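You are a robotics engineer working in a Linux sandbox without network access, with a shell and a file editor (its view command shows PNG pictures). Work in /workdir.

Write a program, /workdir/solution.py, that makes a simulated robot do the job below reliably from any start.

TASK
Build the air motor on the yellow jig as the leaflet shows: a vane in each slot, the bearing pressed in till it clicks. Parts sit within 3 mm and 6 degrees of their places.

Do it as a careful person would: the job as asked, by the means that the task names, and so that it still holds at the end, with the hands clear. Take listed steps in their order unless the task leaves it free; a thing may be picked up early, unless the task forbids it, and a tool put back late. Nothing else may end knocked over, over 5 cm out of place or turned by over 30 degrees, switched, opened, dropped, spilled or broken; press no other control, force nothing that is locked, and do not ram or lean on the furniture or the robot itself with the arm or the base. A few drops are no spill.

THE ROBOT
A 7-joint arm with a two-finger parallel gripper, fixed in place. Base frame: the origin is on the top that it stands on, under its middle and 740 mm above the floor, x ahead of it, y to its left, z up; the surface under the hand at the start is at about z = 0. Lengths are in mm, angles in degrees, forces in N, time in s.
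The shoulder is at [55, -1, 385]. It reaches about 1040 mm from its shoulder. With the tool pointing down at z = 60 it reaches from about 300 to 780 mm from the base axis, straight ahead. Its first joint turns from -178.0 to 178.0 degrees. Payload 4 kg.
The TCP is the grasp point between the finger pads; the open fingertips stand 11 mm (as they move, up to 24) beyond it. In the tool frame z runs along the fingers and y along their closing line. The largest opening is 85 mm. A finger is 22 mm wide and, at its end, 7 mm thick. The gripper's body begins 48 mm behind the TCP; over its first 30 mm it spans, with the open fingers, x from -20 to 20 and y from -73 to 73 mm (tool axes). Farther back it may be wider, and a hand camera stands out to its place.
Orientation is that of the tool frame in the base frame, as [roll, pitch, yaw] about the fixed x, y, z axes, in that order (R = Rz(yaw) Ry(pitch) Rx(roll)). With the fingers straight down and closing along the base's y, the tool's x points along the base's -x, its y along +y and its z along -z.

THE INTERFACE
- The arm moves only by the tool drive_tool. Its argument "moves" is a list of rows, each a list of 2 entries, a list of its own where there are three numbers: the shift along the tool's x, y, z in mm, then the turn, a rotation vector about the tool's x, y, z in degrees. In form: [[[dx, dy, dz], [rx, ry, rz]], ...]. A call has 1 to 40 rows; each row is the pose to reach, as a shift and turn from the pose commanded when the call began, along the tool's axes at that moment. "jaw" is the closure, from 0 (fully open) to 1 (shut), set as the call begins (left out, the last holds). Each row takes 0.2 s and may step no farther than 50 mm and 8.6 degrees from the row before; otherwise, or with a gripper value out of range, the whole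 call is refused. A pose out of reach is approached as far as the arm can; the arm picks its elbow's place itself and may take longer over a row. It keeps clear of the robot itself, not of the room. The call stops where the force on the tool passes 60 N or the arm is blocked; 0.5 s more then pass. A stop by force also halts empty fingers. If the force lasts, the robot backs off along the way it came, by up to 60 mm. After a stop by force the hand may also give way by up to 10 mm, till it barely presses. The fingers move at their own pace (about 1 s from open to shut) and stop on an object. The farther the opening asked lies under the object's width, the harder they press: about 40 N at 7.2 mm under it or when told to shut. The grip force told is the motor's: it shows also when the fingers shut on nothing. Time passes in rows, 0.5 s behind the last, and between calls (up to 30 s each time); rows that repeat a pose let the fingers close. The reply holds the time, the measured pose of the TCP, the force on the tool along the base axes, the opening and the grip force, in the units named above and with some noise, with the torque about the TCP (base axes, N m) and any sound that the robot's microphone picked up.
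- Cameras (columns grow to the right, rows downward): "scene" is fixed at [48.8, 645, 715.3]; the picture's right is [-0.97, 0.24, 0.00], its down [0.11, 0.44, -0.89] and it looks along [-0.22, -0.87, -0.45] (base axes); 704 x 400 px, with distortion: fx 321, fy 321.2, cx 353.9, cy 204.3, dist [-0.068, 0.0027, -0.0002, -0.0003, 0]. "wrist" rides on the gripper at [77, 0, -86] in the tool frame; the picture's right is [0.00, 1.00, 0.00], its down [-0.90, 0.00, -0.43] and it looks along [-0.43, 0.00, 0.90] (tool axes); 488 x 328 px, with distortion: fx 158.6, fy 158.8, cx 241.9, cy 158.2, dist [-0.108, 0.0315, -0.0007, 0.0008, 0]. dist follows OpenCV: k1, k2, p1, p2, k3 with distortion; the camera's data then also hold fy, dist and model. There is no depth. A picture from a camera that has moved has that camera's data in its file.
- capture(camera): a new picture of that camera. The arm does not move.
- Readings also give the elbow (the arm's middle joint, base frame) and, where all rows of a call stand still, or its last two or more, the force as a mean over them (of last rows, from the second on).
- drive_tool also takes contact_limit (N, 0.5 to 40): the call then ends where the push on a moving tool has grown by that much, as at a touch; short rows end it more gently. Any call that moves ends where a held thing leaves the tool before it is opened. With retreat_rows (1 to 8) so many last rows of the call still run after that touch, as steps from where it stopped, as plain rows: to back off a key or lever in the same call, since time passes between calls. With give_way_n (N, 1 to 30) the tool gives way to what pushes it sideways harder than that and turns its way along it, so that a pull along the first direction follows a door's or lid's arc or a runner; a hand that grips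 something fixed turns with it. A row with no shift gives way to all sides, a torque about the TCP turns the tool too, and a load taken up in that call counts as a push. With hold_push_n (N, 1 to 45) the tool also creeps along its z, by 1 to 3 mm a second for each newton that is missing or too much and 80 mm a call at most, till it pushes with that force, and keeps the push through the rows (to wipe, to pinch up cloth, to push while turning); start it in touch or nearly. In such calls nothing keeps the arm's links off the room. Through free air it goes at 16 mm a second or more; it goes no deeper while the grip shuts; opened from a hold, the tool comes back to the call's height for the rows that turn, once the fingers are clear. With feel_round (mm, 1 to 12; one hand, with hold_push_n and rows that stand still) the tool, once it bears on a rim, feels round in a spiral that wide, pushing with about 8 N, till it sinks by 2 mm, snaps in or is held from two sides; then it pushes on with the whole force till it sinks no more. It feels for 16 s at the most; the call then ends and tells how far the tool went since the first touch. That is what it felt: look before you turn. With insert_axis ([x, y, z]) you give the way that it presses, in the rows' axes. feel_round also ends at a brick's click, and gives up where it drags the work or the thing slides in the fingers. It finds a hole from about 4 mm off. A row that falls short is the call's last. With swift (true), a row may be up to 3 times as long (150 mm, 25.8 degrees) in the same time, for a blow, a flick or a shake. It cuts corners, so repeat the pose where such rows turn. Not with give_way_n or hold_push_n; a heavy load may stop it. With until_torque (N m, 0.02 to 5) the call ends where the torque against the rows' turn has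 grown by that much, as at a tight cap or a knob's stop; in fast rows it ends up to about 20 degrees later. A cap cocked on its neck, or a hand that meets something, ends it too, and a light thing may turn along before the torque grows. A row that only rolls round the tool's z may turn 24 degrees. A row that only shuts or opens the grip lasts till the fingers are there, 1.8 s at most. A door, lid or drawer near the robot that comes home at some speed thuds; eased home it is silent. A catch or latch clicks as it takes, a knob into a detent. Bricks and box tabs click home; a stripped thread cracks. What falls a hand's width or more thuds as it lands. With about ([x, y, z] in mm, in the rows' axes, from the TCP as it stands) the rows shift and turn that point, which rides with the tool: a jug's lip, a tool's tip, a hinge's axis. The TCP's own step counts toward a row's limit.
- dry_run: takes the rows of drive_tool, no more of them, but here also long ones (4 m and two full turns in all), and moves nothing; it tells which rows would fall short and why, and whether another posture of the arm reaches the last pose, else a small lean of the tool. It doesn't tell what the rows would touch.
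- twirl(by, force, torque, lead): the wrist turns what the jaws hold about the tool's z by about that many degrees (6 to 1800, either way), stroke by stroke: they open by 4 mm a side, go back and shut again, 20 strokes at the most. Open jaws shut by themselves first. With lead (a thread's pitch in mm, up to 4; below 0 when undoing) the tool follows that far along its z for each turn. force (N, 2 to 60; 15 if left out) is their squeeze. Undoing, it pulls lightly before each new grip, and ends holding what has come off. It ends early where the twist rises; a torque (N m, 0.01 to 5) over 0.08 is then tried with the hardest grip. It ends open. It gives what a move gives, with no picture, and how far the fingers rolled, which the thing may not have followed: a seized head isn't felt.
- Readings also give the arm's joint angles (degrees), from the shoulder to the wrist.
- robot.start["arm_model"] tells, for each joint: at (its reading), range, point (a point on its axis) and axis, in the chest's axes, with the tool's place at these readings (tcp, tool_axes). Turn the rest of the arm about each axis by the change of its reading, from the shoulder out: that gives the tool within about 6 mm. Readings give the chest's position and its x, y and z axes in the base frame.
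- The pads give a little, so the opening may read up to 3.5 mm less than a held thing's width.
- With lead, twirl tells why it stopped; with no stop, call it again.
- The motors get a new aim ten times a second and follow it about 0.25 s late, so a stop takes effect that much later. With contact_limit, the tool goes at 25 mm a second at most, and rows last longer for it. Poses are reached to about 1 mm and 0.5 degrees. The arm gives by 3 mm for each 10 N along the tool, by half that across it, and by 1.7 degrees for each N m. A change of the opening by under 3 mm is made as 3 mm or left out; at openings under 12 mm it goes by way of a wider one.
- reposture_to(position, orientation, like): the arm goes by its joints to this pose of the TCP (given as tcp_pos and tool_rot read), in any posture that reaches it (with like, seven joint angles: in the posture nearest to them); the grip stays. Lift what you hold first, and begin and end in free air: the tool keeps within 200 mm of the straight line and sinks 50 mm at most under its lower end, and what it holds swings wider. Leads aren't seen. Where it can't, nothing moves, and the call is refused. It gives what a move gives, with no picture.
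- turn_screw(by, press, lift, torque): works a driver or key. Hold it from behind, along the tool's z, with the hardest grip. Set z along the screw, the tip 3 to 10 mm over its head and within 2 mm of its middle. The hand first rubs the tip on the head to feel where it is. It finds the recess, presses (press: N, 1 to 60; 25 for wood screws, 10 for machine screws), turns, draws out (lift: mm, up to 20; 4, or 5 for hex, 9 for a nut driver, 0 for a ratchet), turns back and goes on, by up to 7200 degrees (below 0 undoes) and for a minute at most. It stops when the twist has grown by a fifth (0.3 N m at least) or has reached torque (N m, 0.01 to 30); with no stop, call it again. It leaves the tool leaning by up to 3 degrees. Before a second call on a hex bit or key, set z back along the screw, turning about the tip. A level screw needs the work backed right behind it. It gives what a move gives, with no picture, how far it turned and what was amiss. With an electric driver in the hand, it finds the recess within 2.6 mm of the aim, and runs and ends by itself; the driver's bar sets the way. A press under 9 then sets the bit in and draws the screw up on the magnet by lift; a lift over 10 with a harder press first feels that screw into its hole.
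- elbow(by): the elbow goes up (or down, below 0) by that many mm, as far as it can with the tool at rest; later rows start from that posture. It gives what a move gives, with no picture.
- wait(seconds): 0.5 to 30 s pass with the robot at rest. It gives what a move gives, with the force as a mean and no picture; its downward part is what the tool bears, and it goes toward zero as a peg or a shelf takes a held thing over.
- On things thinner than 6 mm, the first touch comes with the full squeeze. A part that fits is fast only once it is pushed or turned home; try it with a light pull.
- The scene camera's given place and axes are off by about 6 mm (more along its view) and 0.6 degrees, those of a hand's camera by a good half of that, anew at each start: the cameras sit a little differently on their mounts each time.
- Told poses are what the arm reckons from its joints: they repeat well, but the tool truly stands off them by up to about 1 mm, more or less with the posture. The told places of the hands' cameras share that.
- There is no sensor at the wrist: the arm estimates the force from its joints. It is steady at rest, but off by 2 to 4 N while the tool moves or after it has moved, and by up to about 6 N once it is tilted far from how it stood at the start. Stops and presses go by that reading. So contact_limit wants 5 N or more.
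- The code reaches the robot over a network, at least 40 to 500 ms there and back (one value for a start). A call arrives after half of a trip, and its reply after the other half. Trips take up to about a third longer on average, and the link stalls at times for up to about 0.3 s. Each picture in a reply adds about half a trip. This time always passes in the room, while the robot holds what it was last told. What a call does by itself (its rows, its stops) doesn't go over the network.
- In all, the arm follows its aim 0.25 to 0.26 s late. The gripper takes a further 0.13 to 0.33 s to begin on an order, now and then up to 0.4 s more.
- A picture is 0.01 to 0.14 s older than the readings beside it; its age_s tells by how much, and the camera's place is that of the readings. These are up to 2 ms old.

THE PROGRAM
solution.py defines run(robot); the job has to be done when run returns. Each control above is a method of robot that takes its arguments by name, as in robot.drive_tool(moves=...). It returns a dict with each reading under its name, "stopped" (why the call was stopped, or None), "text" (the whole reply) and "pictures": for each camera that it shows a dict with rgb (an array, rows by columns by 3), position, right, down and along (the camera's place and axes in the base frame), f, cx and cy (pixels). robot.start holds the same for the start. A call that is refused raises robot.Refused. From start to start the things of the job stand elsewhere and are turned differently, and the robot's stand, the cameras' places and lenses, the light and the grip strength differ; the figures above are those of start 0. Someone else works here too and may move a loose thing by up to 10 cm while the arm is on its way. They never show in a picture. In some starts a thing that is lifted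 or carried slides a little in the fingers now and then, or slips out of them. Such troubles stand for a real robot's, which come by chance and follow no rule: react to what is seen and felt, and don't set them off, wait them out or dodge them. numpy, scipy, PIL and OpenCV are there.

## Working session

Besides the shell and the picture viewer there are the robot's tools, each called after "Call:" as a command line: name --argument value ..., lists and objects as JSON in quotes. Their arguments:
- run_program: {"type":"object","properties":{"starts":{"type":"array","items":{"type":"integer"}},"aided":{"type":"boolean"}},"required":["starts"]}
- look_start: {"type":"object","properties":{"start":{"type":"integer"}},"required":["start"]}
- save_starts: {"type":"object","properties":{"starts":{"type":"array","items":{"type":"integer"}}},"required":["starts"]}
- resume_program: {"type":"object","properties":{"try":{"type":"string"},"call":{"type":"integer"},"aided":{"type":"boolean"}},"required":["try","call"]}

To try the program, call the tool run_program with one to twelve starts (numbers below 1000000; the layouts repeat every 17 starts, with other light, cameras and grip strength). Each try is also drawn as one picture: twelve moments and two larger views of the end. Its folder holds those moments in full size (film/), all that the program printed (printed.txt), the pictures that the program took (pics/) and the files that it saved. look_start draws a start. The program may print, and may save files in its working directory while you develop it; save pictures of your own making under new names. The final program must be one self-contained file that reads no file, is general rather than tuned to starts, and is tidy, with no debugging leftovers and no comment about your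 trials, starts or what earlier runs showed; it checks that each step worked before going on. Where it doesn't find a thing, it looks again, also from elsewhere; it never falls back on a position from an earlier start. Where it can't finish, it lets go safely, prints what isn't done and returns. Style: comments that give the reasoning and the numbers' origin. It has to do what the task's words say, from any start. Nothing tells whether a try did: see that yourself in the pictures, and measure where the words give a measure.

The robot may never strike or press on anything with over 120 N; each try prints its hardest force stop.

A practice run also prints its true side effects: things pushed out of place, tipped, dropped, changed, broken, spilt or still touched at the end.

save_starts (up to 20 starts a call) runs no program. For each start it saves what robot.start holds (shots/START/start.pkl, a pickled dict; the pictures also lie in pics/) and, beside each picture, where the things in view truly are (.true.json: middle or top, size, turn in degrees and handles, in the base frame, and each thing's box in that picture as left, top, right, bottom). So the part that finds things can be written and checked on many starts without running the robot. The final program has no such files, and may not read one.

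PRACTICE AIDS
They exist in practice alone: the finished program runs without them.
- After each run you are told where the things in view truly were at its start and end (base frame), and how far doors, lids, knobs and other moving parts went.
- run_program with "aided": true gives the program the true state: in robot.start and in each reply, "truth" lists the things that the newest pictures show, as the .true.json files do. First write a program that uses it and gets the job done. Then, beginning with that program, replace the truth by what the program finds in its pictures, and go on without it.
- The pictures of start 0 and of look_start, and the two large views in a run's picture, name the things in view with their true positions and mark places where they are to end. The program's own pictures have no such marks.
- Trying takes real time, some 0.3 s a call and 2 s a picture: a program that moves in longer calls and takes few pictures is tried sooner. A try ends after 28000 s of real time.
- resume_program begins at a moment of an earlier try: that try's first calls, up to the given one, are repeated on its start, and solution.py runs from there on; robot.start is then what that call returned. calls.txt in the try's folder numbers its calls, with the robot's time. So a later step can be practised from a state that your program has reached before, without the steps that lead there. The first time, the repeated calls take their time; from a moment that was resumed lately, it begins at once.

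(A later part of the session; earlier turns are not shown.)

```bash
cd /workdir && cat src/35_parts.py src/36_kinds.py src/37_chart.py
```

```text
# ---------------------------------------------------------------- the parts' looks

def slot_sides():
    """For both walls of each of the rotor's six slots: its way out and the way to that wall."""
    return [(out, s * np.cross(UP, out)) for out in towards(np.arange(0.0, 360.0, 60.0))
            for s in (-1, 1)]


def rotor_face_model(channel):
    """The slots in the rotor's face and the bright end of its shaft. Seen from about 30
    degrees off its axis, machined faces are bright and slots and bores are dark."""
    def past_shaft(points, across, eye):
        seen = np.full(len(points), eye[2] > ROTOR_LEN)
        for z in np.linspace(ROTOR_FACE, ROTOR_LEN, 5):
            sight = points + (eye - points) * (z - ROTOR_FACE) / (eye[2] - ROTOR_FACE)
            seen &= np.hypot(sight[:, 0], sight[:, 1]) > SHAFT_R + 1.0
        return seen

    walls = []
    for out, side in slot_sides():
        start = side * SLOT_WIDTH / 2 + ROTOR_FACE * UP
        walls.append(line(start + 9.0 * out, start + 16.0 * out, side, 5, channel, 1, past_shaft))
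    return [joined(walls), ring(SHAFT_R - 0.7, ROTOR_LEN, "grey", -1)]


def in_front(points, across, eye):
    """The part's round side is within 60 degrees of facing the camera here."""
    sight, out = (eye - points)[:, :2], points[:, :2]
    return (sight * out).sum(1) > 0.5 * np.linalg.norm(out, axis=1) * np.linalg.norm(sight, axis=1)


def lying_rotor_model():
    """The slots along the rotor's side, the ends of its body and its bright shaft."""
    lips = []
    for out, side in slot_sides():
        start = side * SLOT_WIDTH / 2 + out * (ROTOR_R - 0.3)
        lips.append(line(start + (PINION_LEN + 3) * UP, start + (ROTOR_FACE - 3) * UP, side,
                         8, "grey", 1, in_front))
    return [joined(lips), flank(SHAFT_R, ROTOR_FACE + 4, ROTOR_LEN - 1, "grey", -1),
            ring(ROTOR_R, PINION_LEN, "grey", 0, in_front), ring(ROTOR_R, ROTOR_FACE, "grey", 0, in_front),
            ring(SHAFT_R - 0.3, ROTOR_LEN, "grey", 0, facing), flank(PINION_R, 1.0, 12.0, "grey", 0)]


def lying_cylinder_model():
    """Its outline and the six dark ports on its thin side, which is on top when it has rolled to rest."""
    ports = []
    for angle in (62.0, 90.0, 118.0):
        for z in (11.0, 27.0):
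            out = towards(angle)
            middle, half = CYLINDER_R * out + z * UP, (3.0 * np.cross(UP, out), 3.7 * UP)
            for across, along in (half, half[::-1]):
                ports += [line(middle + s * across - 0.5 * along, middle + s * across + 0.5 * along,
                               s * across / np.linalg.norm(across), 3, "grey", 1, in_front) for s in (-1, 1)]
    return [joined(ports), flank(CYLINDER_R, 2.0, CYLINDER_LEN - 2.0, "grey", 0),
            ring(CYLINDER_R, 0.0, "grey", 0, in_front), ring(CYLINDER_R, CYLINDER_LEN, "grey", 0, in_front)]


def dowel_hole(z, channel):
    return ring(2.2, z, channel, 1, centre=(0.0, -PIN_AT))


def level_or_hung(*yaws):
    """A ring that has dropped on the rotor's shaft hangs there at 30 to 45 degrees."""
    return [Pose(R=rotation(lean) @ turn("z", yaw))
            for lean in (ORIGIN, *38.0 * towards(np.arange(0.0, 360.0, 30.0))) for yaw in yaws]


def above_rack(points, across, eye):
    return outline(points, across, eye) & (points[:, 2] > RACK_TOP - RACK_FLOOR + 3.0)


ROTOR_EDGES = rotor_face_model("b")
FILLED_ROTOR_EDGES = rotor_face_model("cool")   # fainter, but a slot stays dark with its orange vane in
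CYLINDER_EDGES = [ring(CYLINDER_R - 0.2, CYLINDER_LEN, "grey", -1, overhead),
                  ring(BORE_R, CYLINDER_LEN, "grey", 1, overhead, centre=(0.0, BORE_SHIFT)),
                  dowel_hole(CYLINDER_LEN, "grey")._replace(seen=overhead)]
PLATE_EDGES = [ring(PLATE_R, PLATE_FLANGE, "red", -1, turned_away),
               ring(PLATE_R, PLATE_FLANGE, "r", -1, facing),
               ring(BOSS_R, PLATE_LEN, "r", -1), ring(13.35, PLATE_LEN, "r", 1),
               ring(5.0, PLATE_FLANGE, "red", 1, turned_away), dowel_hole(PLATE_FLANGE, "red")]
OVERTURNED_PLATE_EDGES = [ring(PLATE_R, 0.0, "red", -1, turned_away), ring(PLATE_R, 0.0, "r", -1, facing),
                          ring(5.3, 0.0, "red", 1), dowel_hole(0.0, "red")]
BEARING_EDGES = [ring(radius, BEARING_LEN, "r", sign)
                 for radius, sign in ((12.9, -1), (10.74, 1), (7.6, -1), (5.2, 1))]
VANE_EDGES = [box(VANE_WIDTH / 2, VANE_THICK / 2, VANE_LEN, "red", 1.5)]
RACKED_VANE_EDGES = [edge._replace(seen=above_rack) for edge in VANE_EDGES]
RACK_SLOTS = [standing((k - 2.5) * RACK_PITCH, 0.0, RACK_FLOOR, 90.0) for k in range(6)]
RACK_EDGES = [frame(*RACK_HALF, RACK_TOP, "warm", 3.0)]

# How a round part may be met: its edges, the poses round a point that a search begins with, and
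# a credit on its share of fitting edges, for long lines and wide rings, which seldom fit by chance.
# Upright comes first. The cylinder and the bearing are the same either way up.
Look = namedtuple("Look", "edges poses credit", defaults=[0.0])
ROTOR_LOOKS = (Look(ROTOR_EDGES, [standing(*ORIGIN, yaw) for yaw in (0, 20, 40)]),
               Look(lying_rotor_model(), [lying(ORIGIN, SHAFT_MIDDLE, direction, roll)
                                          for direction in range(0, 360, 8) for roll in (0, 20, 40)], 0.05))
CYLINDER_LOOKS = (Look(CYLINDER_EDGES, level_or_hung(0, 120, 240), 0.1),
                  Look(lying_cylinder_model(), [lying(ORIGIN, CYLINDER_LEN / 2, direction, -90.0)
                                                for direction in range(0, 180, 10)]))
PLATE_LOOKS = (Look(PLATE_EDGES, level_or_hung(0), 0.12),
               Look(OVERTURNED_PLATE_EDGES, [Pose(R=turn("x", 180.0))]))
BEARING_LOOKS = (Look(BEARING_EDGES, [Pose()]),)


# ---------------------------------------------------------------- the parts, and how to hold them

# A way to hold a part: its width there, the opening on the way to it, the height in the part
# of the fingertips' lowest corner, how much higher their edge may cross the part's axis when
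# the hand leans, and the headings in the part's frame that it can be held from.
Hold = namedtuple("Hold", "width opening height slack headings")
# The same for a part on its side: how far under its axis that corner goes, and where along it.
SideHold = namedtuple("SideHold", "width opening depth height")
Grip = namedtuple("Grip", "width opening pose cost")    # pose: the tool's, in the part's frame
ALL_ROUND = range(0, 360, 15)


@dataclass(eq=False)
class Kind:
    name: str
    looks: tuple
    period: int         # the turn after which it fits again
    sections: tuple     # (radius, top) of the cylinders that it consists of
    home: float         # the height of its underside when it is built in
    release: float      # ... and when the fingers let go of it
    holds: tuple        # the best one first

    @property
    def length(self):
        return self.sections[-1][1]

    def middle(self, pose):
        return pose(self.length / 2 * UP)

    def hull(self, pose):
        """Points that the part lies between; a round one's also cover its faces."""
        if self is VANE:
            return pose(corners((-VANE_WIDTH / 2, -VANE_THICK / 2, 0), (VANE_WIDTH / 2, VANE_THICK / 2, VANE_LEN)))
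        disc = np.vstack([share * towards(np.arange(0.0, 360.0, 22.5)) for share in (1.0, 0.4)])
        lows = [0.0] + [top for _, top in self.sections]
        return pose(np.vstack([radius * disc + z * UP
                               for (radius, top), low in zip(self.sections, lows) for z in (low, top)]))


# The fingers have to end above the jig's rim (47) for the rotor and the cylinder, and above the
# plate's boss (95) for the bearing, which is therefore only started by hand.
ROTOR = Kind("rotor", ROTOR_LOOKS, 60, ((PINION_R, PINION_LEN), (ROTOR_R, ROTOR_FACE), (SHAFT_R, ROTOR_LEN)),
             JIG_FLOOR - PINION_LEN, JIG_FLOOR - PINION_LEN,
             (Hold(35.4, 56, 34, 8, ALL_ROUND), Hold(35.4, 46, 42, 4, ALL_ROUND)))
CYLINDER = Kind("cylinder", CYLINDER_LOOKS, 360, ((CYLINDER_R, CYLINDER_LEN),), JIG_FLOOR, JIG_FLOOR,
                (Hold(54, 74, 14, 8, ALL_ROUND), Hold(54, 64, 22, 4, ALL_ROUND)))
PLATE = Kind("end plate", PLATE_LOOKS, 360, ((PLATE_R, PLATE_FLANGE), (BOSS_R, PLATE_LEN)),
             MOTOR_FACE, MOTOR_FACE, (Hold(32.8, 46, 8, 2, ALL_ROUND), Hold(54, 68, 1.5, 2, ALL_ROUND)))
BEARING = Kind("bearing", BEARING_LOOKS, 30, ((BEARING_R, BEARING_LEN),),
               MOTOR_FACE + PLATE_FLANGE, MOTOR_FACE + PLATE_LEN - 2.5,
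               (Hold(26, 40, 3, 1.5, ALL_ROUND), Hold(26, 33, 3, 1.5, ALL_ROUND)))
# A vane ends flush with the rotor, so it always drops the last of its way. Held well down by its
# edges, it is let go 9 deep in its slot, with the fingers above the shaft (96).
VANE = Kind("vane", (), 180, ((VANE_WIDTH / 2, VANE_LEN),), JIG_FLOOR, MOTOR_FACE - 9,
            (Hold(VANE_WIDTH, 22, 27, 2, (90, 270)),))
SIDE_HOLDS = {ROTOR: SideHold(35.4, 52, 12.0, 50.0), CYLINDER: SideHold(54, 72, 12.0, 25.0)}
FLIP = 110.0    # the most that the hand can turn a part over in one hold
# After that drop it may bounce outward. So where the bore leaves it room to, it is only nipped by
# its faces and taken down till the fingertips are just above the rotor. The pads need about
# 4.5 of it to hold on; the rest of the nip allows for the arm's error and a little sliding.
VANE_NIP = 7.0
LOW_RELEASE = JIG_FLOOR + VANE_NIP + 0.8
END_FOR_END = Pose(VANE_LEN * UP, turn("x", 180.0))


def by_corner(corner, side, heading, lean, width):
    """The tool's pose that has a corner of the fingertips at this point: that towards the
    heading for side = 1, the other for side = -1."""
    axes = hand((0, 0, 0), heading, lean).R
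    return Pose(corner - axes @ [-side * FINGER_HALF, 0.0, tip_reach(width)], axes)


def upright_grips(holds):
    """The hand leans about its closing line, so that the pads stay flat on the part."""
    for rank, hold in enumerate(holds):
        for lean in (0, 10, -10, 20, -20, 30, -30, 40, -40, 50):
            side, slope = np.copysign(1, lean), np.radians(abs(lean))
            out = min(FINGER_HALF * np.cos(slope), hold.slack / max(np.tan(slope), 1e-3))
            for heading in hold.headings:
                corner = side * out * towards(heading) + hold.height * UP
                yield Grip(hold.width, hold.opening, by_corner(corner, side, heading, lean, hold.width),
                           3.0 * rank + (lean / 15.0) ** 2)


def nips():
    """A vane by its faces, with the fingers so far to one side that they pass the rotor's shaft."""
    height = VANE_LEN - VANE_NIP + tip_reach(VANE_THICK)
    for side in (-1, 1):
        for heading in (0.0, 180.0):
            yield Grip(VANE_THICK, 14.0, hand([6.5 * side, 0.0, height], heading), 20.0)


def side_grips(hold, sky):
    """Grips on a lying part that has the heading `sky` of its own frame uppermost. With the hand
    leaning towards the part's top end, the turn that stands the part up leaves the hand leaning
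    the other way, still above the work."""
    for lean in (30, 45, 60, 75, 90, 105, 120):
        # Beyond the upright, the fingertips' other corner is the lower one.
        side, height = (-1, hold.height) if lean <= 90 else (1, hold.height - 2 * FINGER_HALF)
        corner = -hold.depth * towards(sky) + height * UP
        for way, heading in ((1, sky), (-1, sky + 180.0)):
            yield Grip(hold.width, hold.opening,
                       by_corner(corner, way * side, heading, way * lean, hold.width),
                       ((lean - 90) / 25.0) ** 2)


def end_grips(middle, sky, depth, offset=0.0):
    """Grips on the end faces of a lying vane, cylinder or rotor body, which are all as long.
    They work close beside a wall, but only for moving the part into the open."""
    flat = Pose(middle * UP, np.c_[towards(sky + 90.0), UP, towards(sky)])
    for heading in (0.0, 180.0):
        yield Grip(VANE_LEN, VANE_LEN + 10.0, flat @ hand([offset, 0.0, tip_reach(VANE_LEN) - depth], heading),
                   3.0 + abs(offset) / 3)


def lying_round_grips(kind, pose):
    """On the end faces the fingertips stay 8 above the axis, to clear the rotor's pinion."""
    sky = bearing_of(pose.R[2])
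    yield from side_grips(SIDE_HOLDS[kind], sky)
    for lean in (0, 20, -20, 40, -40):
        yield from end_grips(max(kind.sections)[1] - CYLINDER_LEN / 2, sky + lean, -8.0)


def fallen_vane_grips(pose):
    """A vane lies flat or on edge, and either end may become its top."""
    sky = 90.0 * round(bearing_of(pose.R[2]) / 90.0)
    width, depth = (VANE_WIDTH, VANE_THICK / 2 - 0.4) if sky % 180 else (VANE_THICK, VANE_WIDTH / 2 - 1.5)
    for grip in side_grips(SideHold(width, width + 11.0, depth, VANE_LEN - 3.5), sky):
        yield grip
        yield grip._replace(pose=END_FOR_END @ standing(0, 0, 0, -2 * sky) @ grip.pose)
    for offset in (0.0, -5.0, 5.0, -9.0, 9.0):
        yield from end_grips(VANE_LEN / 2, sky, depth, offset)


def presses_on(pose):
    """Ways to set the shut fingertips on a lying vane: flat and reaching past its axis by
    so much, or with a corner. Where it leans on something, its lower end is the best place."""
    half_height = np.abs(pose.R[2, :2]) @ (VANE_WIDTH / 2, VANE_THICK / 2)
    for along in (6.0, VANE_LEN / 2, VANE_LEN - 6.0):
        top = pose(along * UP) + half_height * UP
        for rank, (lean, past) in enumerate(((0, 11), (0, 4), (0, 0), (20, 0), (-20, 0), (40, 0), (-40, 0))):
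            side = np.copysign(1, lean)
            for heading in ALL_ROUND:
                tool = by_corner(top + past * towards(heading), side, heading, lean, 0.0)
                yield Grip(0.0, 0.0, pose.inverse() @ tool, rank + top[2] + abs(along - VANE_LEN / 2) / 10)


def overturned_plate_grips():
    """By the rim: with the hand leaning as far as it can, so that it can then swing furthest;
    or, to bring the plate to where there is room for that, like an upright part."""
    on_boss = Pose(PLATE_LEN * UP, turn("x", 180.0))
    for heading in ALL_ROUND:
        yield Grip(54, 68, on_boss @ by_corner(2.0 * UP - 3.0 * towards(heading), 1, heading, FLIP / 2, 54), 0.0)
    for grip in upright_grips([Hold(54, 68, 3, 2, ALL_ROUND)]):
        yield grip._replace(pose=on_boss @ grip.pose)


def grips_on(kind, pose):
    if kind is VANE:
        return list(fallen_vane_grips(pose)) if is_lying(pose) else [*upright_grips(kind.holds), *nips()]
    if is_lying(pose) and kind in SIDE_HOLDS:
        return list(lying_round_grips(kind, pose))
    return list(overturned_plate_grips() if is_overturned(pose) else upright_grips(kind.holds))


# ---------------------------------------------------------------- keeping clear

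# Something to keep clear of: a rectangle, grown by a radius, and all that lies under its top.
Solid = namedtuple("Solid", "pose half radius top")


def post(pose, radius, top):
    return Solid(pose, (0.0, 0.0), radius, top)


def solids_of(kind, pose):
    if kind is not VANE and is_upright(pose):
        return [post(pose, radius, top) for radius, top in kind.sections]
    middle = standing(*kind.middle(pose)[:2], 0.0, bearing_of(pose.R[:, 2]) if is_lying(pose) else pose.yaw)
    *half, top = np.abs(middle.inverse()(kind.hull(pose))).max(0)
    return [Solid(middle, half, 0.0, top)]


def beside_and_above(points, solid):
    local = (points - solid.pose.p) @ solid.pose.R
    beyond = np.maximum(np.abs(local[:, :2]) - solid.half, 0.0)
    return np.hypot(*beyond.T) - solid.radius, local[:, 2] - solid.top


def gap(points, solids):
    """The least room beside the points. Over a solid a millimetre counts as eight,
    because the fingers have to work just above the bench and the motor."""
    return min(np.maximum(beside, 8.0 * above).min()
               for beside, above in (beside_and_above(points, solid) for solid in solids))


def rise_over(points, solids):
    """How far the points must rise to pass 7 over the bench and 13 over or beside the solids,
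    which allows for the corners that the arm cuts and for a part that has slid down a little.
    Farther from a solid the way falls off by 2 in 1."""
    return max([7.0 - points[:, 2].min()]
               + [(13.0 - above - 2.0 * np.maximum(beside - 13.0, 0.0)).max()
                  for beside, above in (beside_and_above(points, solid) for solid in solids)])


@lru_cache(maxsize=None)
def hand_points(*openings):
    """Points all through the hand at these openings, with its camera and the wrist."""
    camera, wrist = ((35, -45, -120), (102, 45, -64)), ((-50, -50, -340), (50, 50, -110))
    points = []
    for low, high in [camera, wrist] + [box for w in openings for box in hand_boxes(w)]:
        spacing = 4.0 + max(10.0 - high[2], 0.0) / 8      # finest at the fingertips
        lines = [np.linspace(a, b, int((b - a) / spacing) + 2) for a, b in zip(low, high)]
        points.append(np.stack(np.meshgrid(*lines), -1).reshape(-1, 3))
    return np.vstack(points)


# ---------------------------------------------------------------- the bench from above

class Chart:
    """Top-down maps of the bench, blended from several views. A thing is sharp in the map
    that is made for the height of its top; what lies higher or lower is smeared."""
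    CELL = 1.5

    def __init__(self, views, jig):
        self.views, self.jig, self.maps = views, jig, {}
        x, y = np.meshgrid(np.arange(-450, 600, self.CELL), np.arange(-400, 350, self.CELL))
        self.points = jig(np.dstack([x, y, np.zeros_like(x)]))
        self.free = np.hypot(self.points[..., 0], self.points[..., 1]) > STAND_R + 10
        self.leaflet = self.find_leaflet()

    def level(self, z):
        if z not in self.maps:
            points = self.points[::4, ::4] + z * UP     # in between, the pixels are interpolated
            columns, rows = np.float32(np.indices(self.free.shape)[::-1] / 4)
            sums, weights = 0.0, 0.0
            for view in self.views:
                eye = view.camera().p
                steepness = (eye[2] - z) / np.linalg.norm(points - eye, axis=-1)
                fine = cv2.remap(np.float32(np.dstack([view.project(points), steepness])),
                                 columns, rows, cv2.INTER_LINEAR, borderMode=cv2.BORDER_REPLICATE)
                pixels = np.ascontiguousarray(fine[..., :2])
                weight = cv2.remap(view.clear, pixels, None, cv2.INTER_NEAREST) * fine[..., 2] ** 6
                sums += weight[..., None] * cv2.remap(view.colours, pixels, None, cv2.INTER_LINEAR)
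                weights += weight
            # What no view shows is filled with the bench's grey.
            self.maps[z] = channels_of((sums + 100 * 1e-4) / (weights + 1e-4)[..., None])
        return self.maps[z]

    def find_leaflet(self):
        """The pose of the middle of the leaflet's lower edge, or None. Its drawings would
        pass for parts, so it is struck from the area that is searched."""
        paper = (self.level(8.0)["b"] > 135) & self.free
        paper[:int(480 / self.CELL)] = False        # it stands behind the jig
        patches = blobs(paper, 3000)
        if not patches:
            return None
        hull = cv2.convexHull(np.int32(max(patches, key=len)))
        cover = cv2.fillConvexPoly(np.zeros(paper.shape, np.uint8), hull, 1)
        self.free &= cv2.dilate(cover, np.ones((9, 9))) == 0
        ends = cv2.approxPolyDP(hull, 5.0, True)[:, 0]
        # The outline runs anticlockwise, so the lower edge is the side that gains most x.
        k = np.argmax(np.roll(ends[:, 0], -1) - ends[:, 0])
        left, right = (self.points[row, column] for column, row in np.roll(ends, -k, 0)[:2])
        return standing(*(left + right) / 2, bearing_of(right - left))

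    def template(self, half, values_at):
        x, y = np.meshgrid(*[np.arange(-(half // self.CELL), half // self.CELL + 1) * self.CELL] * 2)
        return values_at(x, y)

    def matches(self, image, templates, count):
        """The places where one of the templates (NaN: doesn't matter) fits best, each as
        (score, point, which template). The score is the correlation; a floor under the
        image's spread keeps faint stains from scoring like real things."""
        image, scores = np.float32(image), []
        for template in templates:
            inside = np.float32(np.isfinite(template)) / np.isfinite(template).sum()
            pattern = np.nan_to_num((template - np.nanmean(template)) / np.nanstd(template))
            mean = cv2.filter2D(image, -1, inside)
            spread = np.maximum(cv2.filter2D(image * image, -1, inside) - mean * mean, 0)
            scores.append(cv2.filter2D(image, -1, pattern * inside) / np.sqrt(spread + 15.0 ** 2))
        best = np.max(scores, 0) * self.free
        peaks = np.argwhere((best == ndimage.maximum_filter(best, 15)) & (best > 0.1))
        peaks = sorted(map(tuple, peaks), key=lambda peak: -best[peak])[:count]
        return [(float(best[peak]), self.points[peak], int(np.argmax([s[peak] for s in scores])))
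                for peak in peaks]

    def round_things(self, z, channel, profile, count=3):
        """Matches a profile of (outer radius, value) steps."""
        radii, values = np.transpose(profile)
        template = self.template(radii[-1], lambda x, y: np.append(values, np.nan)[
            np.searchsorted(radii, np.hypot(x, y))])
        return [(score, point) for score, point, _ in
                self.matches(self.level(z)[channel], [template], count)]

    def oblong_things(self, image, half_x, half_y, count=3):
        """Matches a bright rectangle with a dark border, turned every way."""
        def turned(x, y, angle):
            u, v, _ = np.abs(np.dstack([x, y, 0 * x]) @ turn("z", angle)).transpose(2, 0, 1)
            beyond = np.maximum(u - half_x, v - half_y)
            return np.where(beyond < 8.0, beyond < 0.0, np.nan)

        angles = np.arange(0.0, 180.0, 5.0 if half_x > 50 else 15.0)
        templates = [self.template(np.hypot(half_x, half_y) + 8, lambda x, y: turned(x, y, angle))
                     for angle in angles]
        return [(score, standing(*point, self.jig.yaw + angles[k]))
                for score, point, k in self.matches(image, templates, count)]

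    def tinted(self, z, redness, tolerance):
        """100 where the map is a brown or orange with this share of red over green."""
        level = self.level(z)
        red, yellow = level["red"] / (level["r"] + 10), level["yellow"] / (level["r"] + 10)
        return 100 * np.exp(-((red - redness) / tolerance) ** 2 - ((yellow - 0.2) / 0.17) ** 2)
```

```bash
cd /workdir && cat src/40_arm.py src/50_setup.py
```

```text
# ---------------------------------------------------------------- the arm

SHOULDER = np.array([60.0, 0.0, 385.0])     # from the arm model, as are the lengths below
WRIST = np.array([0.0, 0.0, -310.0])        # in the tool frame
SAFE_Z = 140.0      # only the leaflet is higher, even with a part fallen on the motor


def twist_of(pose):
    """About the angle of the last joint: 0 with the camera looking at the robot."""
    return wrap(heading_and_tilt(pose)[0] - bearing_of(pose.p - SHOULDER) - 180.0)


def strain(pose):
    """How awkward a pose is for the arm; infinite if it is out of reach. The wrist gets from
    243 to 735 from the shoulder, and the last joint to 175 degrees; the margins leave the elbow
    some play. Leaning by over 56 degrees, the forearm would come down among the things."""
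    stretch, twist = np.linalg.norm(pose(WRIST) - SHOULDER), twist_of(pose)
    if not 265.0 < stretch < 718.0 or abs(twist) > 145.0 or pose.R[2, 2] > -0.55:
        return np.inf
    return (twist / 80.0) ** 2 + max(stretch - 680.0, 300.0 - stretch, 0.0) / 15.0


def within_reach(pose):
    return np.isfinite(strain(pose))


def drawn_in(pose):
    """The pose, moved towards or away from the robot if the wrist is too far or too near."""
    wrist = pose(WRIST) - SHOULDER
    level = np.sqrt(max(np.clip(np.linalg.norm(wrist), 260.0, 724.0) ** 2 - wrist[2] ** 2, 0.0))
    return pose.shifted((level - np.hypot(*wrist[:2])) * towards(bearing_of(wrist)))


def viewpoint(point, distance, twist, tilt, ahead=0.0):
    """The tool's pose that has a point at this distance from the camera, `ahead` degrees
    past the picture's middle towards the fingers."""
    heading = bearing_of(point - SHOULDER) + 180.0 + twist
    axes = hand((0, 0, 0), heading, tilt).R
    ray = turn("y", -ahead) @ CAMERA_AXES[2]
    return Pose(point - axes @ (CAMERA_AT + distance * ray), axes)


def rows(start, goal, step, spin=None, bend=0.0):
    """Poses from start to goal, along an arc round the robot so as not to cut close to it.
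    `spin` picks the way round for the heading, and `bend` swerves to one side.
    If the turning takes longer than the way, it gets a head start."""
    if spin is None:
        spin = wrap(heading_and_tilt(goal)[0] - heading_and_tilt(start)[0])
    lean = rotation_vector(start.R.T @ turn("z", -spin) @ goal.R)
    swing = wrap(bearing_of(goal.p - SHOULDER) - bearing_of(start.p - SHOULDER))
    first, last = start.p - SHOULDER, turn("z", -swing) @ (goal.p - SHOULDER)
    way = np.linalg.norm([*(last - first), np.pi * bend,
                          np.radians(swing) * max(np.hypot(*first[:2]), np.hypot(*last[:2]))])
    moving = int(way / step - 1e-6) + 1
    count = max(moving, int((abs(spin) + np.linalg.norm(lean)) / 8.0) + 1)
    swerve, poses = bend * towards(bearing_of(goal.p - start.p) + 90.0), []
    for left in range(count - 1, -1, -1):
        gone, turned = max(1.0 - left / moving, 0.0), 1.0 - left / count
        poses.append(Pose(
            SHOULDER + turn("z", gone * swing) @ (first + gone * (last - first)) + np.sin(np.pi * gone) * swerve,
            turn("z", turned * spin) @ start.R @ rotation(turned * lean)))
    return poses


class Arm:
    """Moves the robot by poses in the base frame and keeps its latest readings."""

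    def __init__(self, robot):
        self.robot = robot
        self.mount = np.zeros(6)
        self.load = np.zeros((0, 3))    # the corners of what is held, in the tool frame
        self.note(robot.start)
        self.aim = self.pose            # the commanded pose, which rows count from

    def note(self, reply):
        self.reply = reply
        self.opening = reply["gripper_width"]
        self.pose = Pose(reply["tcp_pos"],
                         Rotation.from_euler("xyz", reply["tool_rot"], degrees=True).as_matrix())

    def order(self, control, **arguments):
        try:
            self.note(control(**arguments))
        except self.robot.Refused as refusal:
            raise Trouble("the robot refused: %s" % refusal) from None

    def drive(self, poses, **options):
        """Runs rows through these poses. Tells whether it came to the last one."""
        # 20 rows turn by less than a half turn, so their rotation vectors don't wrap.
        # The short call comes first, so that the pause between calls isn't near the goal.
        for end in range(len(poses) % 20 or 20, len(poses) + 1, 20):
            part = poses[max(end - 20, 0):end]
            steps = [self.aim.inverse() @ pose for pose in part]
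            self.order(self.robot.drive_tool, **options,
                       moves=[[step.p.tolist(), rotation_vector(step.R).tolist()] for step in steps])
            if self.reply["stopped"] or differ(self.pose, part[-1], 5.0, 3.0):
                if 'changed by as much' not in (self.reply["stopped"] or ''): log('  short:', (part[-1].inverse() @ self.pose).p, (self.reply["stopped"] or '')[:90], self.reply['joint angles'], self.reply.get('heard', ''))  # dev
                self.aim = self.pose
                return False
            self.aim = part[-1]
        return True

    def move(self, goal, step=20.0, **options):
        """Goes to a pose nearby; a last still row lets the arm come to rest."""
        return self.drive(rows(self.aim, goal, step) + [goal], **options)

    def raised(self, pose, floor=SAFE_Z):
        """The pose, lifted if need be till the hand and its load are above the floor,
        which is a height or a list of solids."""
        points = pose(np.vstack([hand_points(0.0, round(self.opening)), self.load]))
        rise = floor - points[:, 2].min() if np.isscalar(floor) else rise_over(points, floor)
        return pose.shifted(max(rise, 0.0) * UP)

    def across(self, goal, floor, step, bend=0.0):
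        """The poses that lead up and across to over a goal, with the last joint kept off its stops."""
        start, last_joint = self.aim, self.reply["joint angles"][6]
        spin = (twist_of(goal) - last_joint - wrap(twist_of(start) - last_joint)
                + wrap(bearing_of(goal.p - SHOULDER) - bearing_of(start.p - SHOULDER)))
        return [drawn_in(self.raised(pose, floor)) for pose in [start] + rows(start, goal, step, spin, bend)]

    def follow(self, way_of, floor, step, **options):
        """Goes through the poses that way_of() gives, from a good posture."""
        self.keep_posture(floor)
        for _ in range(2):
            way = [self.aim] + way_of()
            if self.drive([row for a, b in zip(way, way[1:] + way[-1:]) for row in rows(a, b, step)], **options):
                return
            if self.reply["stopped"]:
                raise Trouble(self.reply["stopped"])
            self.unwind()       # a joint has run into its stop
        raise Trouble("the arm can't reach that place")

    def travel(self, goal, floor=SAFE_Z, **options):
        """Goes up, across and down to a pose."""
        self.follow(lambda: self.across(goal, floor, 30.0) + [goal], floor, 35.0, **options)

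    def carry(self, goal, solids):
        """Brings the load over a goal. It goes slowly, and by the lowest way round and over
        the solids, so that a part that slips out neither tumbles nor rolls far."""
        def lowest_way():
            low = goal.at_height(min(goal.p[2], self.aim.p[2]))
            ways = [self.across(low, solids, 16.0, bend) for bend in (0, 40, -40, 80, -80, 120, -120)]
            return min(ways, key=lambda way: sum(pose.p[2] - low.p[2] + 500.0 * (not within_reach(pose))
                                                 for pose in way))
        self.follow(lowest_way, solids, 21.0)

    def keep_posture(self, floor):
        """The arm picks its own posture, and that drifts: the elbow sinks to one side, and
        a strong lean of the hand can flip the wrist over."""
        sideways = np.cross(UP, towards(bearing_of(self.pose(WRIST) - SHOULDER)))
        if abs((self.reply["elbow"] - SHOULDER) @ sideways) > 170.0:
            self.move(self.raised(self.aim, floor))
            self.order(self.robot.elbow, by=400.0)
            log('  elbow', self.reply['joint angles'], self.pose.p - self.aim.p)  # dev
        if abs(self.reply["joint angles"][4]) > 125.0:
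            self.unwind()

    def unwind(self):
        """Takes the plain posture. The tool may sink by 50 and stray by 200 on the way,
        so this is done well above the leaflet, whose top is at 270."""
        self.move(drawn_in(self.raised(self.aim, 340.0)))
        outward = bearing_of(self.aim.p - SHOULDER)
        plain = hand(SHOULDER + 420.0 * towards(outward), outward + 180.0)
        self.order(self.robot.reposture_to, position=plain.p.tolist(), like=[outward, 20, 0, 100, 0, 60, 0],
                   orientation=Rotation.from_matrix(plain.R).as_euler("xyz", degrees=True).tolist())
        self.aim = self.pose if self.reply["stopped"] else plain
        log('  unwind', self.reply['joint angles'], self.pose.p - self.aim.p)  # dev

    def lower(self, goal, limit=7.0):
        """Goes over a pose and down to it, but stops at a touch. Tells how far above it the tool is."""
        over = goal.at_height(self.aim.p[2])
        self.drive(rows(self.aim, over, 5.0) + [over] + rows(over, goal, 5.0) + [goal], contact_limit=limit)
        return self.pose.p[2] - goal.p[2]

    def lift(self, by):
        return self.move(self.aim.shifted(by * UP))

    def feel_round(self, radius, push):
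        """Lets the hand search for a hole under what it holds, and push it in."""
        self.drive([self.aim] * 2, hold_push_n=push, feel_round=radius,
                   insert_axis=(-self.aim.R[2]).tolist())
        log('  felt:', [l for l in self.reply['text'].split('\n') if 'since' in l or 'feel' in l or 'felt' in l][:1])  # dev
        self.aim = self.pose

    def wipe(self, way, push):
        """Moves level by `way`, bearing down all along."""
        self.move(self.aim.shifted(way), 5.0, hold_push_n=push, insert_axis=(-self.aim.R[2]).tolist())
        self.aim = self.pose

    def jaws(self, opening):
        self.drive([self.aim], jaw=closure(opening))

    def look(self):
        picture = self.robot.capture(camera="wrist")["pictures"]["wrist"]
        return View(picture, self.pose.p, self.opening, self.mount)


def closure(opening):
    return float(np.clip(1 - opening / JAW_SPAN, 0, 1))


# ---------------------------------------------------------------- getting one's bearings

def search_jig(arm):
    """The jig's rough pose: from the first picture, else from a sweep round the robot.
    The sweep keeps the starting height and stays near the robot, where there is room."""
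    def views():
        yield View(arm.robot.start["pictures"]["wrist"], arm.pose.p, arm.opening, arm.mount)
        azimuth, height = bearing_of(arm.pose.p - SHOULDER), max(arm.pose.p[2], 300.0)
        side = -np.sign(azimuth) or 1.0
        for swing in (25, 0, 50, -25, 75, -50, 100, 125):
            outward = azimuth + side * swing
            twist = np.copysign(90.0, arm.reply["joint angles"][6])  # the picture's width lies outward
            arm.travel(hand(SHOULDER + 400.0 * towards(outward), outward + 180.0 + twist).at_height(height))
            yield arm.look()

    for view in views():
        jig, strength = spot_jig(view)
        if strength > 6.0:      # the jig scores about 8, other yellow things under 4
            return jig
    raise Trouble("the yellow jig is not to be seen")


def measure_jig(arm, rough):
    """Calibrates the camera on the jig and gives the jig's pose. Looks from all round, near
    and far, straight and aslant, keep the mount's shift and its turn apart."""
    side = np.copysign(1.0, arm.reply["joint angles"][6])
    views = []
    for twist, distance, tilt, ahead in ((135, 270, 0, -15), (135, 205, 20, 0), (90, 205, 0, -25),
                                         (45, 205, 0, 5), (0, 210, -15, -5), (-45, 260, 0, -30),
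                                         (-90, 205, 20, 0), (-135, 205, 0, 5)):
        pose = arm.raised(viewpoint(rough([0, 0, 30]), distance, side * twist, tilt, ahead), PIN_TOP + 14.0)
        if within_reach(pose):
            # The way to the first of them may lead over the leaflet, so it keeps its height.
            arm.travel(pose, SAFE_Z if views else max(arm.aim.p[2] - 30.0, SAFE_Z))
            views.append(arm.look())
    if len(views) < 4:
        raise Trouble("the arm can't look at the jig from enough sides")
    jig, arm.mount, share = calibrate(views, rough)
    log('jig', jig.p, round(jig.yaw, 1), 'mount', arm.mount, 'share %.2f' % share)  # dev
    if share < 0.6:
        raise Trouble("the pictures of the jig don't agree")
    return label_to_front(views, jig)


def look_down_on(arm, point, distance):
    """A picture from about straight above a point, or from the nearest place within reach."""
    outward = towards(bearing_of(point - SHOULDER))
    for shift in sorted(range(-300, 301, 30), key=abs):
        for tilt, ahead in ((15, -10), (25, 0), (0, -20), (-10, -25)):
            pose = viewpoint(point + shift * outward, distance, 0.0, tilt, ahead)
            if within_reach(pose) and apart(pose.p, SHOULDER) > 260.0:
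                arm.travel(pose)
                return arm.look()
    raise Trouble("the arm can't look at the bench")
```

```bash
cd /workdir && cat src/60_bench.py
```

```text
# ---------------------------------------------------------------- what is where

# Places in the jig's frame to look down on. From 280 mm a picture covers 800 by 550 and shows
# the bearing 15 pixels wide. The second round looks from in between and farther out.
SURVEYS = ([(-220, 60), (-220, -170), (-20, -170), (-20, 80), (180, 80), (180, -170), (360, -150), (360, 80)],
           [(-300, 120), (-120, -50), (-150, -280), (80, -280), (80, -50), (80, 130), (280, -40),
            (300, -280), (440, -40)])
LEDGES = (0.0, JIG_BASE_TOP, RACK_TOP, BLOCK_TOP, MOTOR_FACE)  # the heights that a part may land on
BENCH_TOP = post(Pose(), 5000.0, -1.0)
STAND = post(Pose(), STAND_R + 27.0, 300.0)     # the arm refuses to bring the hand any nearer


class Bench:
    """Knows where things were last seen, looks for them, and says which poses are free."""

    def __init__(self, arm):
        self.arm = arm
        self.jig = measure_jig(arm, search_jig(arm))
        self.built = {}                 # kind: its pose in the motor
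        self.guesses = {"rack": []}     # kind: where it may be, the likeliest pose first
        self.racked = set(range(6))     # the rack's slots that should still hold a vane
        self.left_at_jig = False        # a round part has left the hand there and not been seen since
        self.survey(SURVEYS[0])

    def survey(self, spots):
        """Charts the bench. The profiles are the parts' brightness from the middle outward."""
        views = [look_down_on(self.arm, self.jig([x, y, 0.0]), 280.0) for x, y in spots]
        self.ignore_racked(views)
        chart = Chart(views, self.jig)
        shaft_end = [(4.5, 180), (6, 100), (12, 50)]

        def upright(*looks):
            return [(score, standing(*point)) for score, point in chart.round_things(*looks)]
        found = {
            ROTOR: upright(ROTOR_LEN, "grey", shaft_end)
            + [(score, lying(point + ROTOR_R * UP, SHAFT_MIDDLE, 0.0, 0.0))
               for score, point in chart.round_things(ROTOR_R, "grey", shaft_end)],
            CYLINDER: upright(CYLINDER_LEN, "grey", [(19, 20), (22, 80), (27, 150), (32, 85)])
            + upright(45.0, "grey", [(19, 160), (27, 100), (40, 80)]),      # on its side it is a bright patch
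            PLATE: upright(BEARING_LEN, "red", [(27, 100), (35, 0)]),
            BEARING: upright(BEARING_LEN, "r", [(5.2, 30), (7.6, 160), (10.7, 80), (12.9, 160), (16, 90)]),
            VANE: [(score, lying(pose.p, VANE_LEN / 2, pose.yaw, 90.0)) for score, pose in
                   chart.oblong_things(chart.tinted(BEARING_LEN, 0.45, 0.15), VANE_LEN / 2, VANE_WIDTH / 2, 4)],
            "rack": chart.oblong_things(chart.tinted(RACK_TOP, 0.27, 0.15), *RACK_HALF),
            "block": chart.oblong_things(chart.tinted(BLOCK_TOP, 0.27, 0.15), *BLOCK_HALF)}
        log('survey', {getattr(k, 'name', k): [round(s, 2) for s, p in sorted(v, key=lambda f: -f[0])[:2]] for k, v in found.items() if k not in self.built})  # dev
        self.guesses = {kind: [pose for _, pose in sorted(scored, key=lambda f: -f[0])]
                        for kind, scored in found.items()}
        self.leaflet = chart.leaflet

    def rack_slots(self):
        return [rack @ slot for rack in self.guesses["rack"][:1] for slot in RACK_SLOTS]

    def racked_vanes(self):
        return [slot for k, slot in enumerate(self.rack_slots()) if k in self.racked]

    def empty_slots(self):
        return [slot for k, slot in enumerate(self.rack_slots()) if k not in self.racked]

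    def ignore_racked(self, views):
        """Strikes out the vanes in the rack, which would pass for vanes that have fallen."""
        for pose in self.racked_vanes():
            for view in views:
                view.ignore(pose(corners((-7.0, -3.5, RACK_TOP - RACK_FLOOR), (7.0, 3.5, VANE_LEN + 2.0))))

    def things(self, without=None):
        """All that stands on the bench, but for the part whose pose is `without`."""
        jig = self.jig
        solids = [Solid(jig, JIG_HALF, 0.0, JIG_BASE_TOP), post(jig, JIG_RIM_R, JIG_RIM_TOP),
                  post(jig @ Pose([0, -PIN_AT, 0]), 1.75, PIN_TOP)]
        solids += [post(jig @ Pose([x, 0, 0]), 8.0, 15.0) for x in (-50, 50)]       # its bolts
        if self.left_at_jig:        # it may hang on the rotor or stand on top of it
            solids.append(post(jig, 55.0, MOTOR_FACE + CYLINDER_LEN + 4.0))
        if self.leaflet:    # 420 by 328, leaning back at 54 degrees; grown by 15
            solids.append(Solid(self.leaflet @ Pose(R=turn("x", 54.0)) @ Pose([0, 164, 0]), (210, 164), 15.0, 15.0))
        solids += [Solid(block, BLOCK_HALF, 2.0, BLOCK_TOP) for block in self.guesses["block"][:1]]
        solids += [Solid(rack, RACK_HALF, 0.5, RACK_TOP) for rack in self.guesses["rack"][:1]]
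        parts = [(kind, pose) for kind in (ROTOR, CYLINDER, PLATE, BEARING)
                 for pose in ([self.built[kind]] if kind in self.built else self.guesses[kind][:1])]
        for kind, pose in parts + [(VANE, pose) for pose in self.racked_vanes()]:
            if without is None or np.linalg.norm(pose.p - without.p) > 1.0:
                solids += solids_of(kind, pose)
        return solids

    def solids(self, without=None):
        return [BENCH_TOP, STAND] + self.things(without)

    def views_of(self, point, count=2):
        """Close pictures of a point from different sides. They are taken about 30 degrees off
        the vertical, as the metal parts mirror the dark gripper when seen from straight above."""
        solids, options = self.solids(), []
        for tilt, ahead in ((0, 3), (10, 13), (-10, -7), (20, 20), (-20, -17), (-30, -22), (30, 20), (40, 20)):
            for twist in range(-120, 121, 30):
                for distance in range(160, 290, 10):
                    pose = viewpoint(point, distance, twist, tilt, ahead)
                    if (within_reach(pose) and self.arm.raised(pose, ROTOR_LEN + 5.0).p[2] == pose.p[2]
                            and gap(pose(hand_points(JAW_SPAN)), solids) > 30.0):
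                        hidden = gap(np.linspace(point, pose(CAMERA_AT), 20)[3:], solids) < 5.0
                        options.append((strain(pose) + abs(tilt) / 5 + distance / 20 + 10 * hidden, twist, pose))
                        break
        views, twists = [], []
        for _ in range(count if options else 0):
            _, twist, pose = min(options, key=lambda o: o[0] + sum(max(90 - abs(o[1] - t), 0) / 10 for t in twists))
            self.arm.travel(pose, jaw=0.0)
            views.append(self.arm.look())
            twists.append(twist)
        return views

    def measure(self, kind, guess):
        """The thing's pose from close pictures, or None if it isn't near the guess. Where there
        is no such thing, up to half of the edge points fit by chance, and more for the plain rack.
        A round part that fits about that well is looked at again, from more sides."""
        if kind == "rack":
            views = self.views_of(guess(RACK_TOP * UP))
            pose, share = measure_rack(views, guess) if views else (None, 0.0)
            log('measure rack', pose.p, round(pose.yaw, 1), 'share %.2f' % share)  # dev
            return pose if share > 0.75 else None
        point = kind.middle(guess) + 5.0 * UP if kind is VANE else guess((kind.length - 8.0) * UP)
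        for count in (3,) if kind is VANE else (2, 4):
            views = self.views_of(point, count)
            if not views:
                return None
            if kind is VANE:
                self.ignore_racked(views)
                fits = measure_fallen_vane(views, kind.middle(guess), self.things())
                fits.append(measure_standing_vane(views, point))
                fits += [measure_racked_vane(views, slot) for slot in self.empty_slots() if apart(slot.p, point) < 30.0]
            else:
                fits = measure_round(views, kind, np.r_[point[:2], kind.hull(guess)[:, 2].min()])
            pose, share = max(fits, key=lambda found: found[1])
            log('measure', kind.name, kind.middle(pose), round(pose.yaw, 1), 'share %.2f' % share, 'tilt %.0f roll %.0f' % (np.degrees(np.arccos(pose.R[2, 2].clip(-1, 1))), np.degrees(np.arcsin(min(abs(pose.R[2, 0]), 1)))) * int(pose.R[2, 2] < .999), truth(views[-1], kind, pose), [round(s, 2) for p, s in fits])  # dev
            if not 0.42 < share <= 0.58:
                break
        return pose if share > 0.58 else None

    def locate(self, kind):
        """Measures a thing where it was last seen; if it isn't there, searches the bench anew.
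        A part that is home in the motor, or stuck above that, would show in no survey."""
        on_jig = [self.jig.at_height(kind.home + rise) for rise in (0.0, 24.0) if self.left_at_jig]
        for spots in (None,) + SURVEYS:
            if spots:
                self.survey(spots)
            guesses = self.guesses[kind][:5]
            for guess in guesses + on_jig if spots else on_jig + guesses:
                pose = self.measure(kind, guess)
                if pose:
                    self.guesses[kind], self.left_at_jig = [pose], False
                    return pose
        raise Stuck("can't find the " + getattr(kind, "name", kind))

    def free_spot(self, near):
        """The place with most room round it, well within reach and close to `near`."""
        solids = self.things()
        spots = [self.jig([x, y, 0.0]) for x in range(-200, 301, 20) for y in range(-240, 141, 20)]
        return max((spot for spot in spots if 380.0 < apart(spot, SHOULDER) < 560.0),
                   key=lambda spot: min(gap(spot[None], solids), 90.0) - 0.05 * apart(spot, near))


def warmth_on_motor(views, face, points):
    """For each view, how much warmer than the cylinder's steel these points are, as a share of
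    the steel's brightness: about -0.05 for an empty slot, 0.2 to 0.5 for a vane, 0 if hidden."""
    steel, warmth = face + 25.0 * towards(np.arange(0, 360, 10)), []
    for view in views:
        red, blue = (np.median(view.sample(channel, view.project(steel))) for channel in "rb")
        warmth.append(view.values("r", points) / red - view.values("b", points) / blue)
    return np.nan_to_num(warmth)


def vane_in_slot(views, face, yaw):
    """The radius of the middle of the vane in this slot of the rotor, or None if it is empty.
    Where the shaft hides its inner end, or its outer end is seen from the side, that end seems
    farther out; so the view that shows an end nearest counts, and even that by 0.3 too far."""
    radii, ends = np.arange(6.0, 24.0, 0.5), []
    for warmth in warmth_on_motor(views, face, face + np.outer(radii, towards(yaw))):
        level = warmth[(radii >= 13.0) & (radii <= 16.5)].mean()    # any vane covers this stretch
        if level > 0.1:
            ends.append(radii[warmth > level / 2][[0, -1]])
    return np.min(ends, 0).mean() - 0.3 if ends else None


def settled(kind, pose):
    """Pictures tell heights only to about 2 mm, so a part that is that near to a ledge rests on it."""
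    lowest = kind.hull(pose)[:, 2].min()
    sink = min((lowest - top for top in LEDGES), key=abs)
    return pose.shifted(-sink * UP) if abs(sink) < 3.5 else pose


def measure_rack(views, guess):
    poses = [standing(*guess.p, guess.yaw + d) for d in (-4, -2, 0, 2, 4)]
    return fit_standing(views, RACK_EDGES, scan(views, RACK_EDGES, poses, 12.0, 1.5)[0])


def measure_racked_vane(views, slot):
    """The slot gives the pose. With next to nothing to search, far fewer edges fit by chance
    than in the other fits (a quarter at most), which the added share makes up for."""
    pose, _ = scan(views, RACKED_VANE_EDGES, [slot], 2.0, 0.5)
    return slot, fit_standing(views, RACKED_VANE_EDGES, pose, spin=3.0)[1] + 0.15


def measure_standing_vane(views, near):
    """A vane that slips out just above a ledge may stay on its end. A survey smears it, so the
    search is wide. This fit has to be clearly better than that of a vane in the rack."""
    poses = [standing(*near[:2], z, yaw) for z in LEDGES for yaw in range(0, 180, 20)]
    pose, _ = scan(views, VANE_EDGES, poses, 40.0, 2.5, span=2.0)
    poses = [standing(*pose.p[:2], z, yaw) for z in LEDGES for yaw in range(0, 180, 6)]
    pose, share = fit_standing(views, VANE_EDGES, scan(views, VANE_EDGES, poses, 4.0, 1.0)[0])
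    return pose, share - 0.1


def over_ground(kind, poses, ground, rises):
    return [pose.shifted(ground + (rise - kind.hull(pose)[:, 2].min()) * UP) for pose in poses for rise in rises]


def best_turn(views, kind, edges, pose, reach):
    poses = [pose @ standing(*ORIGIN, yaw) for yaw in range(0, kind.period, 5)]
    return scan(views, edges, poses, reach, 0.75)[0]


def fit_level(views, kind, edges, pose):
    """Fits a part that doesn't lean, and its height too unless it is down on the bench."""
    pose, share = fit_standing(views, edges, pose, rise=4.0)
    return fit_standing(views, edges, settled(kind, pose)) if kind.hull(pose)[:, 2].min() < 12.0 else (pose, share)


def measure_upright(views, kind, ground):
    """The part may stand higher than guessed: on the jig's base, or not quite home."""
    edges, fits = kind.looks[0].edges, []
    for rise in (0.0, 4.0, 8.0):
        poses = [standing(*ground + rise * UP, k * kind.period / 8) for k in range(8)]
        pose, _ = scan(views, edges, poses, 12.0, 1.5)
        fits.append(fit_level(views, kind, edges, best_turn(views, kind, edges, pose, 1.5)))
    return fits


def measure_tumbled(views, kind, look, ground):
    """A part that has about this look may rest on something or lean on it. Gives a level fit
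    and a leaning one, which has to be clearly better to count, being so much freer."""
    edges, pivot = look.edges, np.vstack([edge.points for edge in look.edges])[:, 2].mean() * UP
    level, _ = scan(views, edges, over_ground(kind, look.poses, ground, range(0, 25, 6)), 18.0, 2.25, span=1.5)
    poses = [level.swung([x, y, 0], pivot).shifted(rise * UP) for rise in (-4, 0, 4)
             for x in range(-40, 41, 8) for y in range(-40, 41, 8) if np.hypot(x, y) < 42]
    pose, _ = scan(views, edges, poses, 6.0, 1.5, span=1.5)
    pose, share = fit_free(views, edges, best_turn(views, kind, edges, pose, 3.0), pivot[2])
    axis = pose.R[:, 2]
    lean = wrap(np.degrees(np.arccos(axis[2].clip(-1.0, 1.0))), 90.0)
    level = settled(kind, pose.swung(-lean * towards(bearing_of(axis) + 90.0), pivot))
    return [fit_level(views, kind, edges, best_turn(views, kind, edges, level, 3.0)), (pose, share - 0.1)]


def measure_round(views, kind, ground):
    """Goes on to the less likely looks only while the part isn't plain to see. The order also
    matters because an upright plate has all the edges of an overturned one."""
    fits = measure_upright(views, kind, ground)
    for look in kind.looks:
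        if max(share for _, share in fits) < 0.75:
            fits += [(pose, share + look.credit) for pose, share in measure_tumbled(views, kind, look, ground)]
    return fits


def measure_fallen_vane(views, near, things):
    """It may lie on top of one of the things, or lean on it with one end. Gives a fit for it
    lying flat and one for it on edge."""
    half, ground = VANE_LEN / 2, MOTOR_FACE if near[2] > JIG_RIM_TOP else 0.0
    poses = [lying(np.array([near[0], near[1], ground + z]), half, a, 90.0)
             for z in range(2, 35, 4) for a in range(0, 180, 9)]
    pose, _ = scan(views, VANE_EDGES, poses, 15.0, 2.5, span=2.0)
    middle, direction, fits = VANE.middle(pose), bearing_of(pose.R[:, 2]), []
    for roll in (90.0, 0.0):
        poses = [lying(middle + z * UP, half, direction + a, roll, pitch)
                 for z in (-6, -3, 0, 3) for a in (-4, 0, 4) for pitch in range(-50, 51, 10)]
        pose, _ = scan(views, VANE_EDGES, poses, 3.0, 1.5, span=1.5)
        pose, _ = fit_free(views, VANE_EDGES, pose, half, (3, 3, 3), (5, 5, 0.1))
        upward = pose.R[:, 2] * np.sign(pose.R[2, 2])
        pitch = np.degrees(np.arcsin(upward[2]))
        # With nothing near to hold it up it lies on the bench, though shadow may hide its lower part.
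        alone = gap(pose(np.linspace(ORIGIN, VANE_LEN * UP, 9)) * (1, 1, 0), things) > 8.0
        pose = lying(VANE.middle(pose), half, bearing_of(upward), roll, 0.0 if alone or pitch < 7.0 else pitch)
        pose = pose.shifted(-VANE.hull(pose)[:, 2].min() * UP) if alone else settled(VANE, pose)
        fits.append(fit_standing(views, VANE_EDGES, pose, spin=5.0))
    return fits
```

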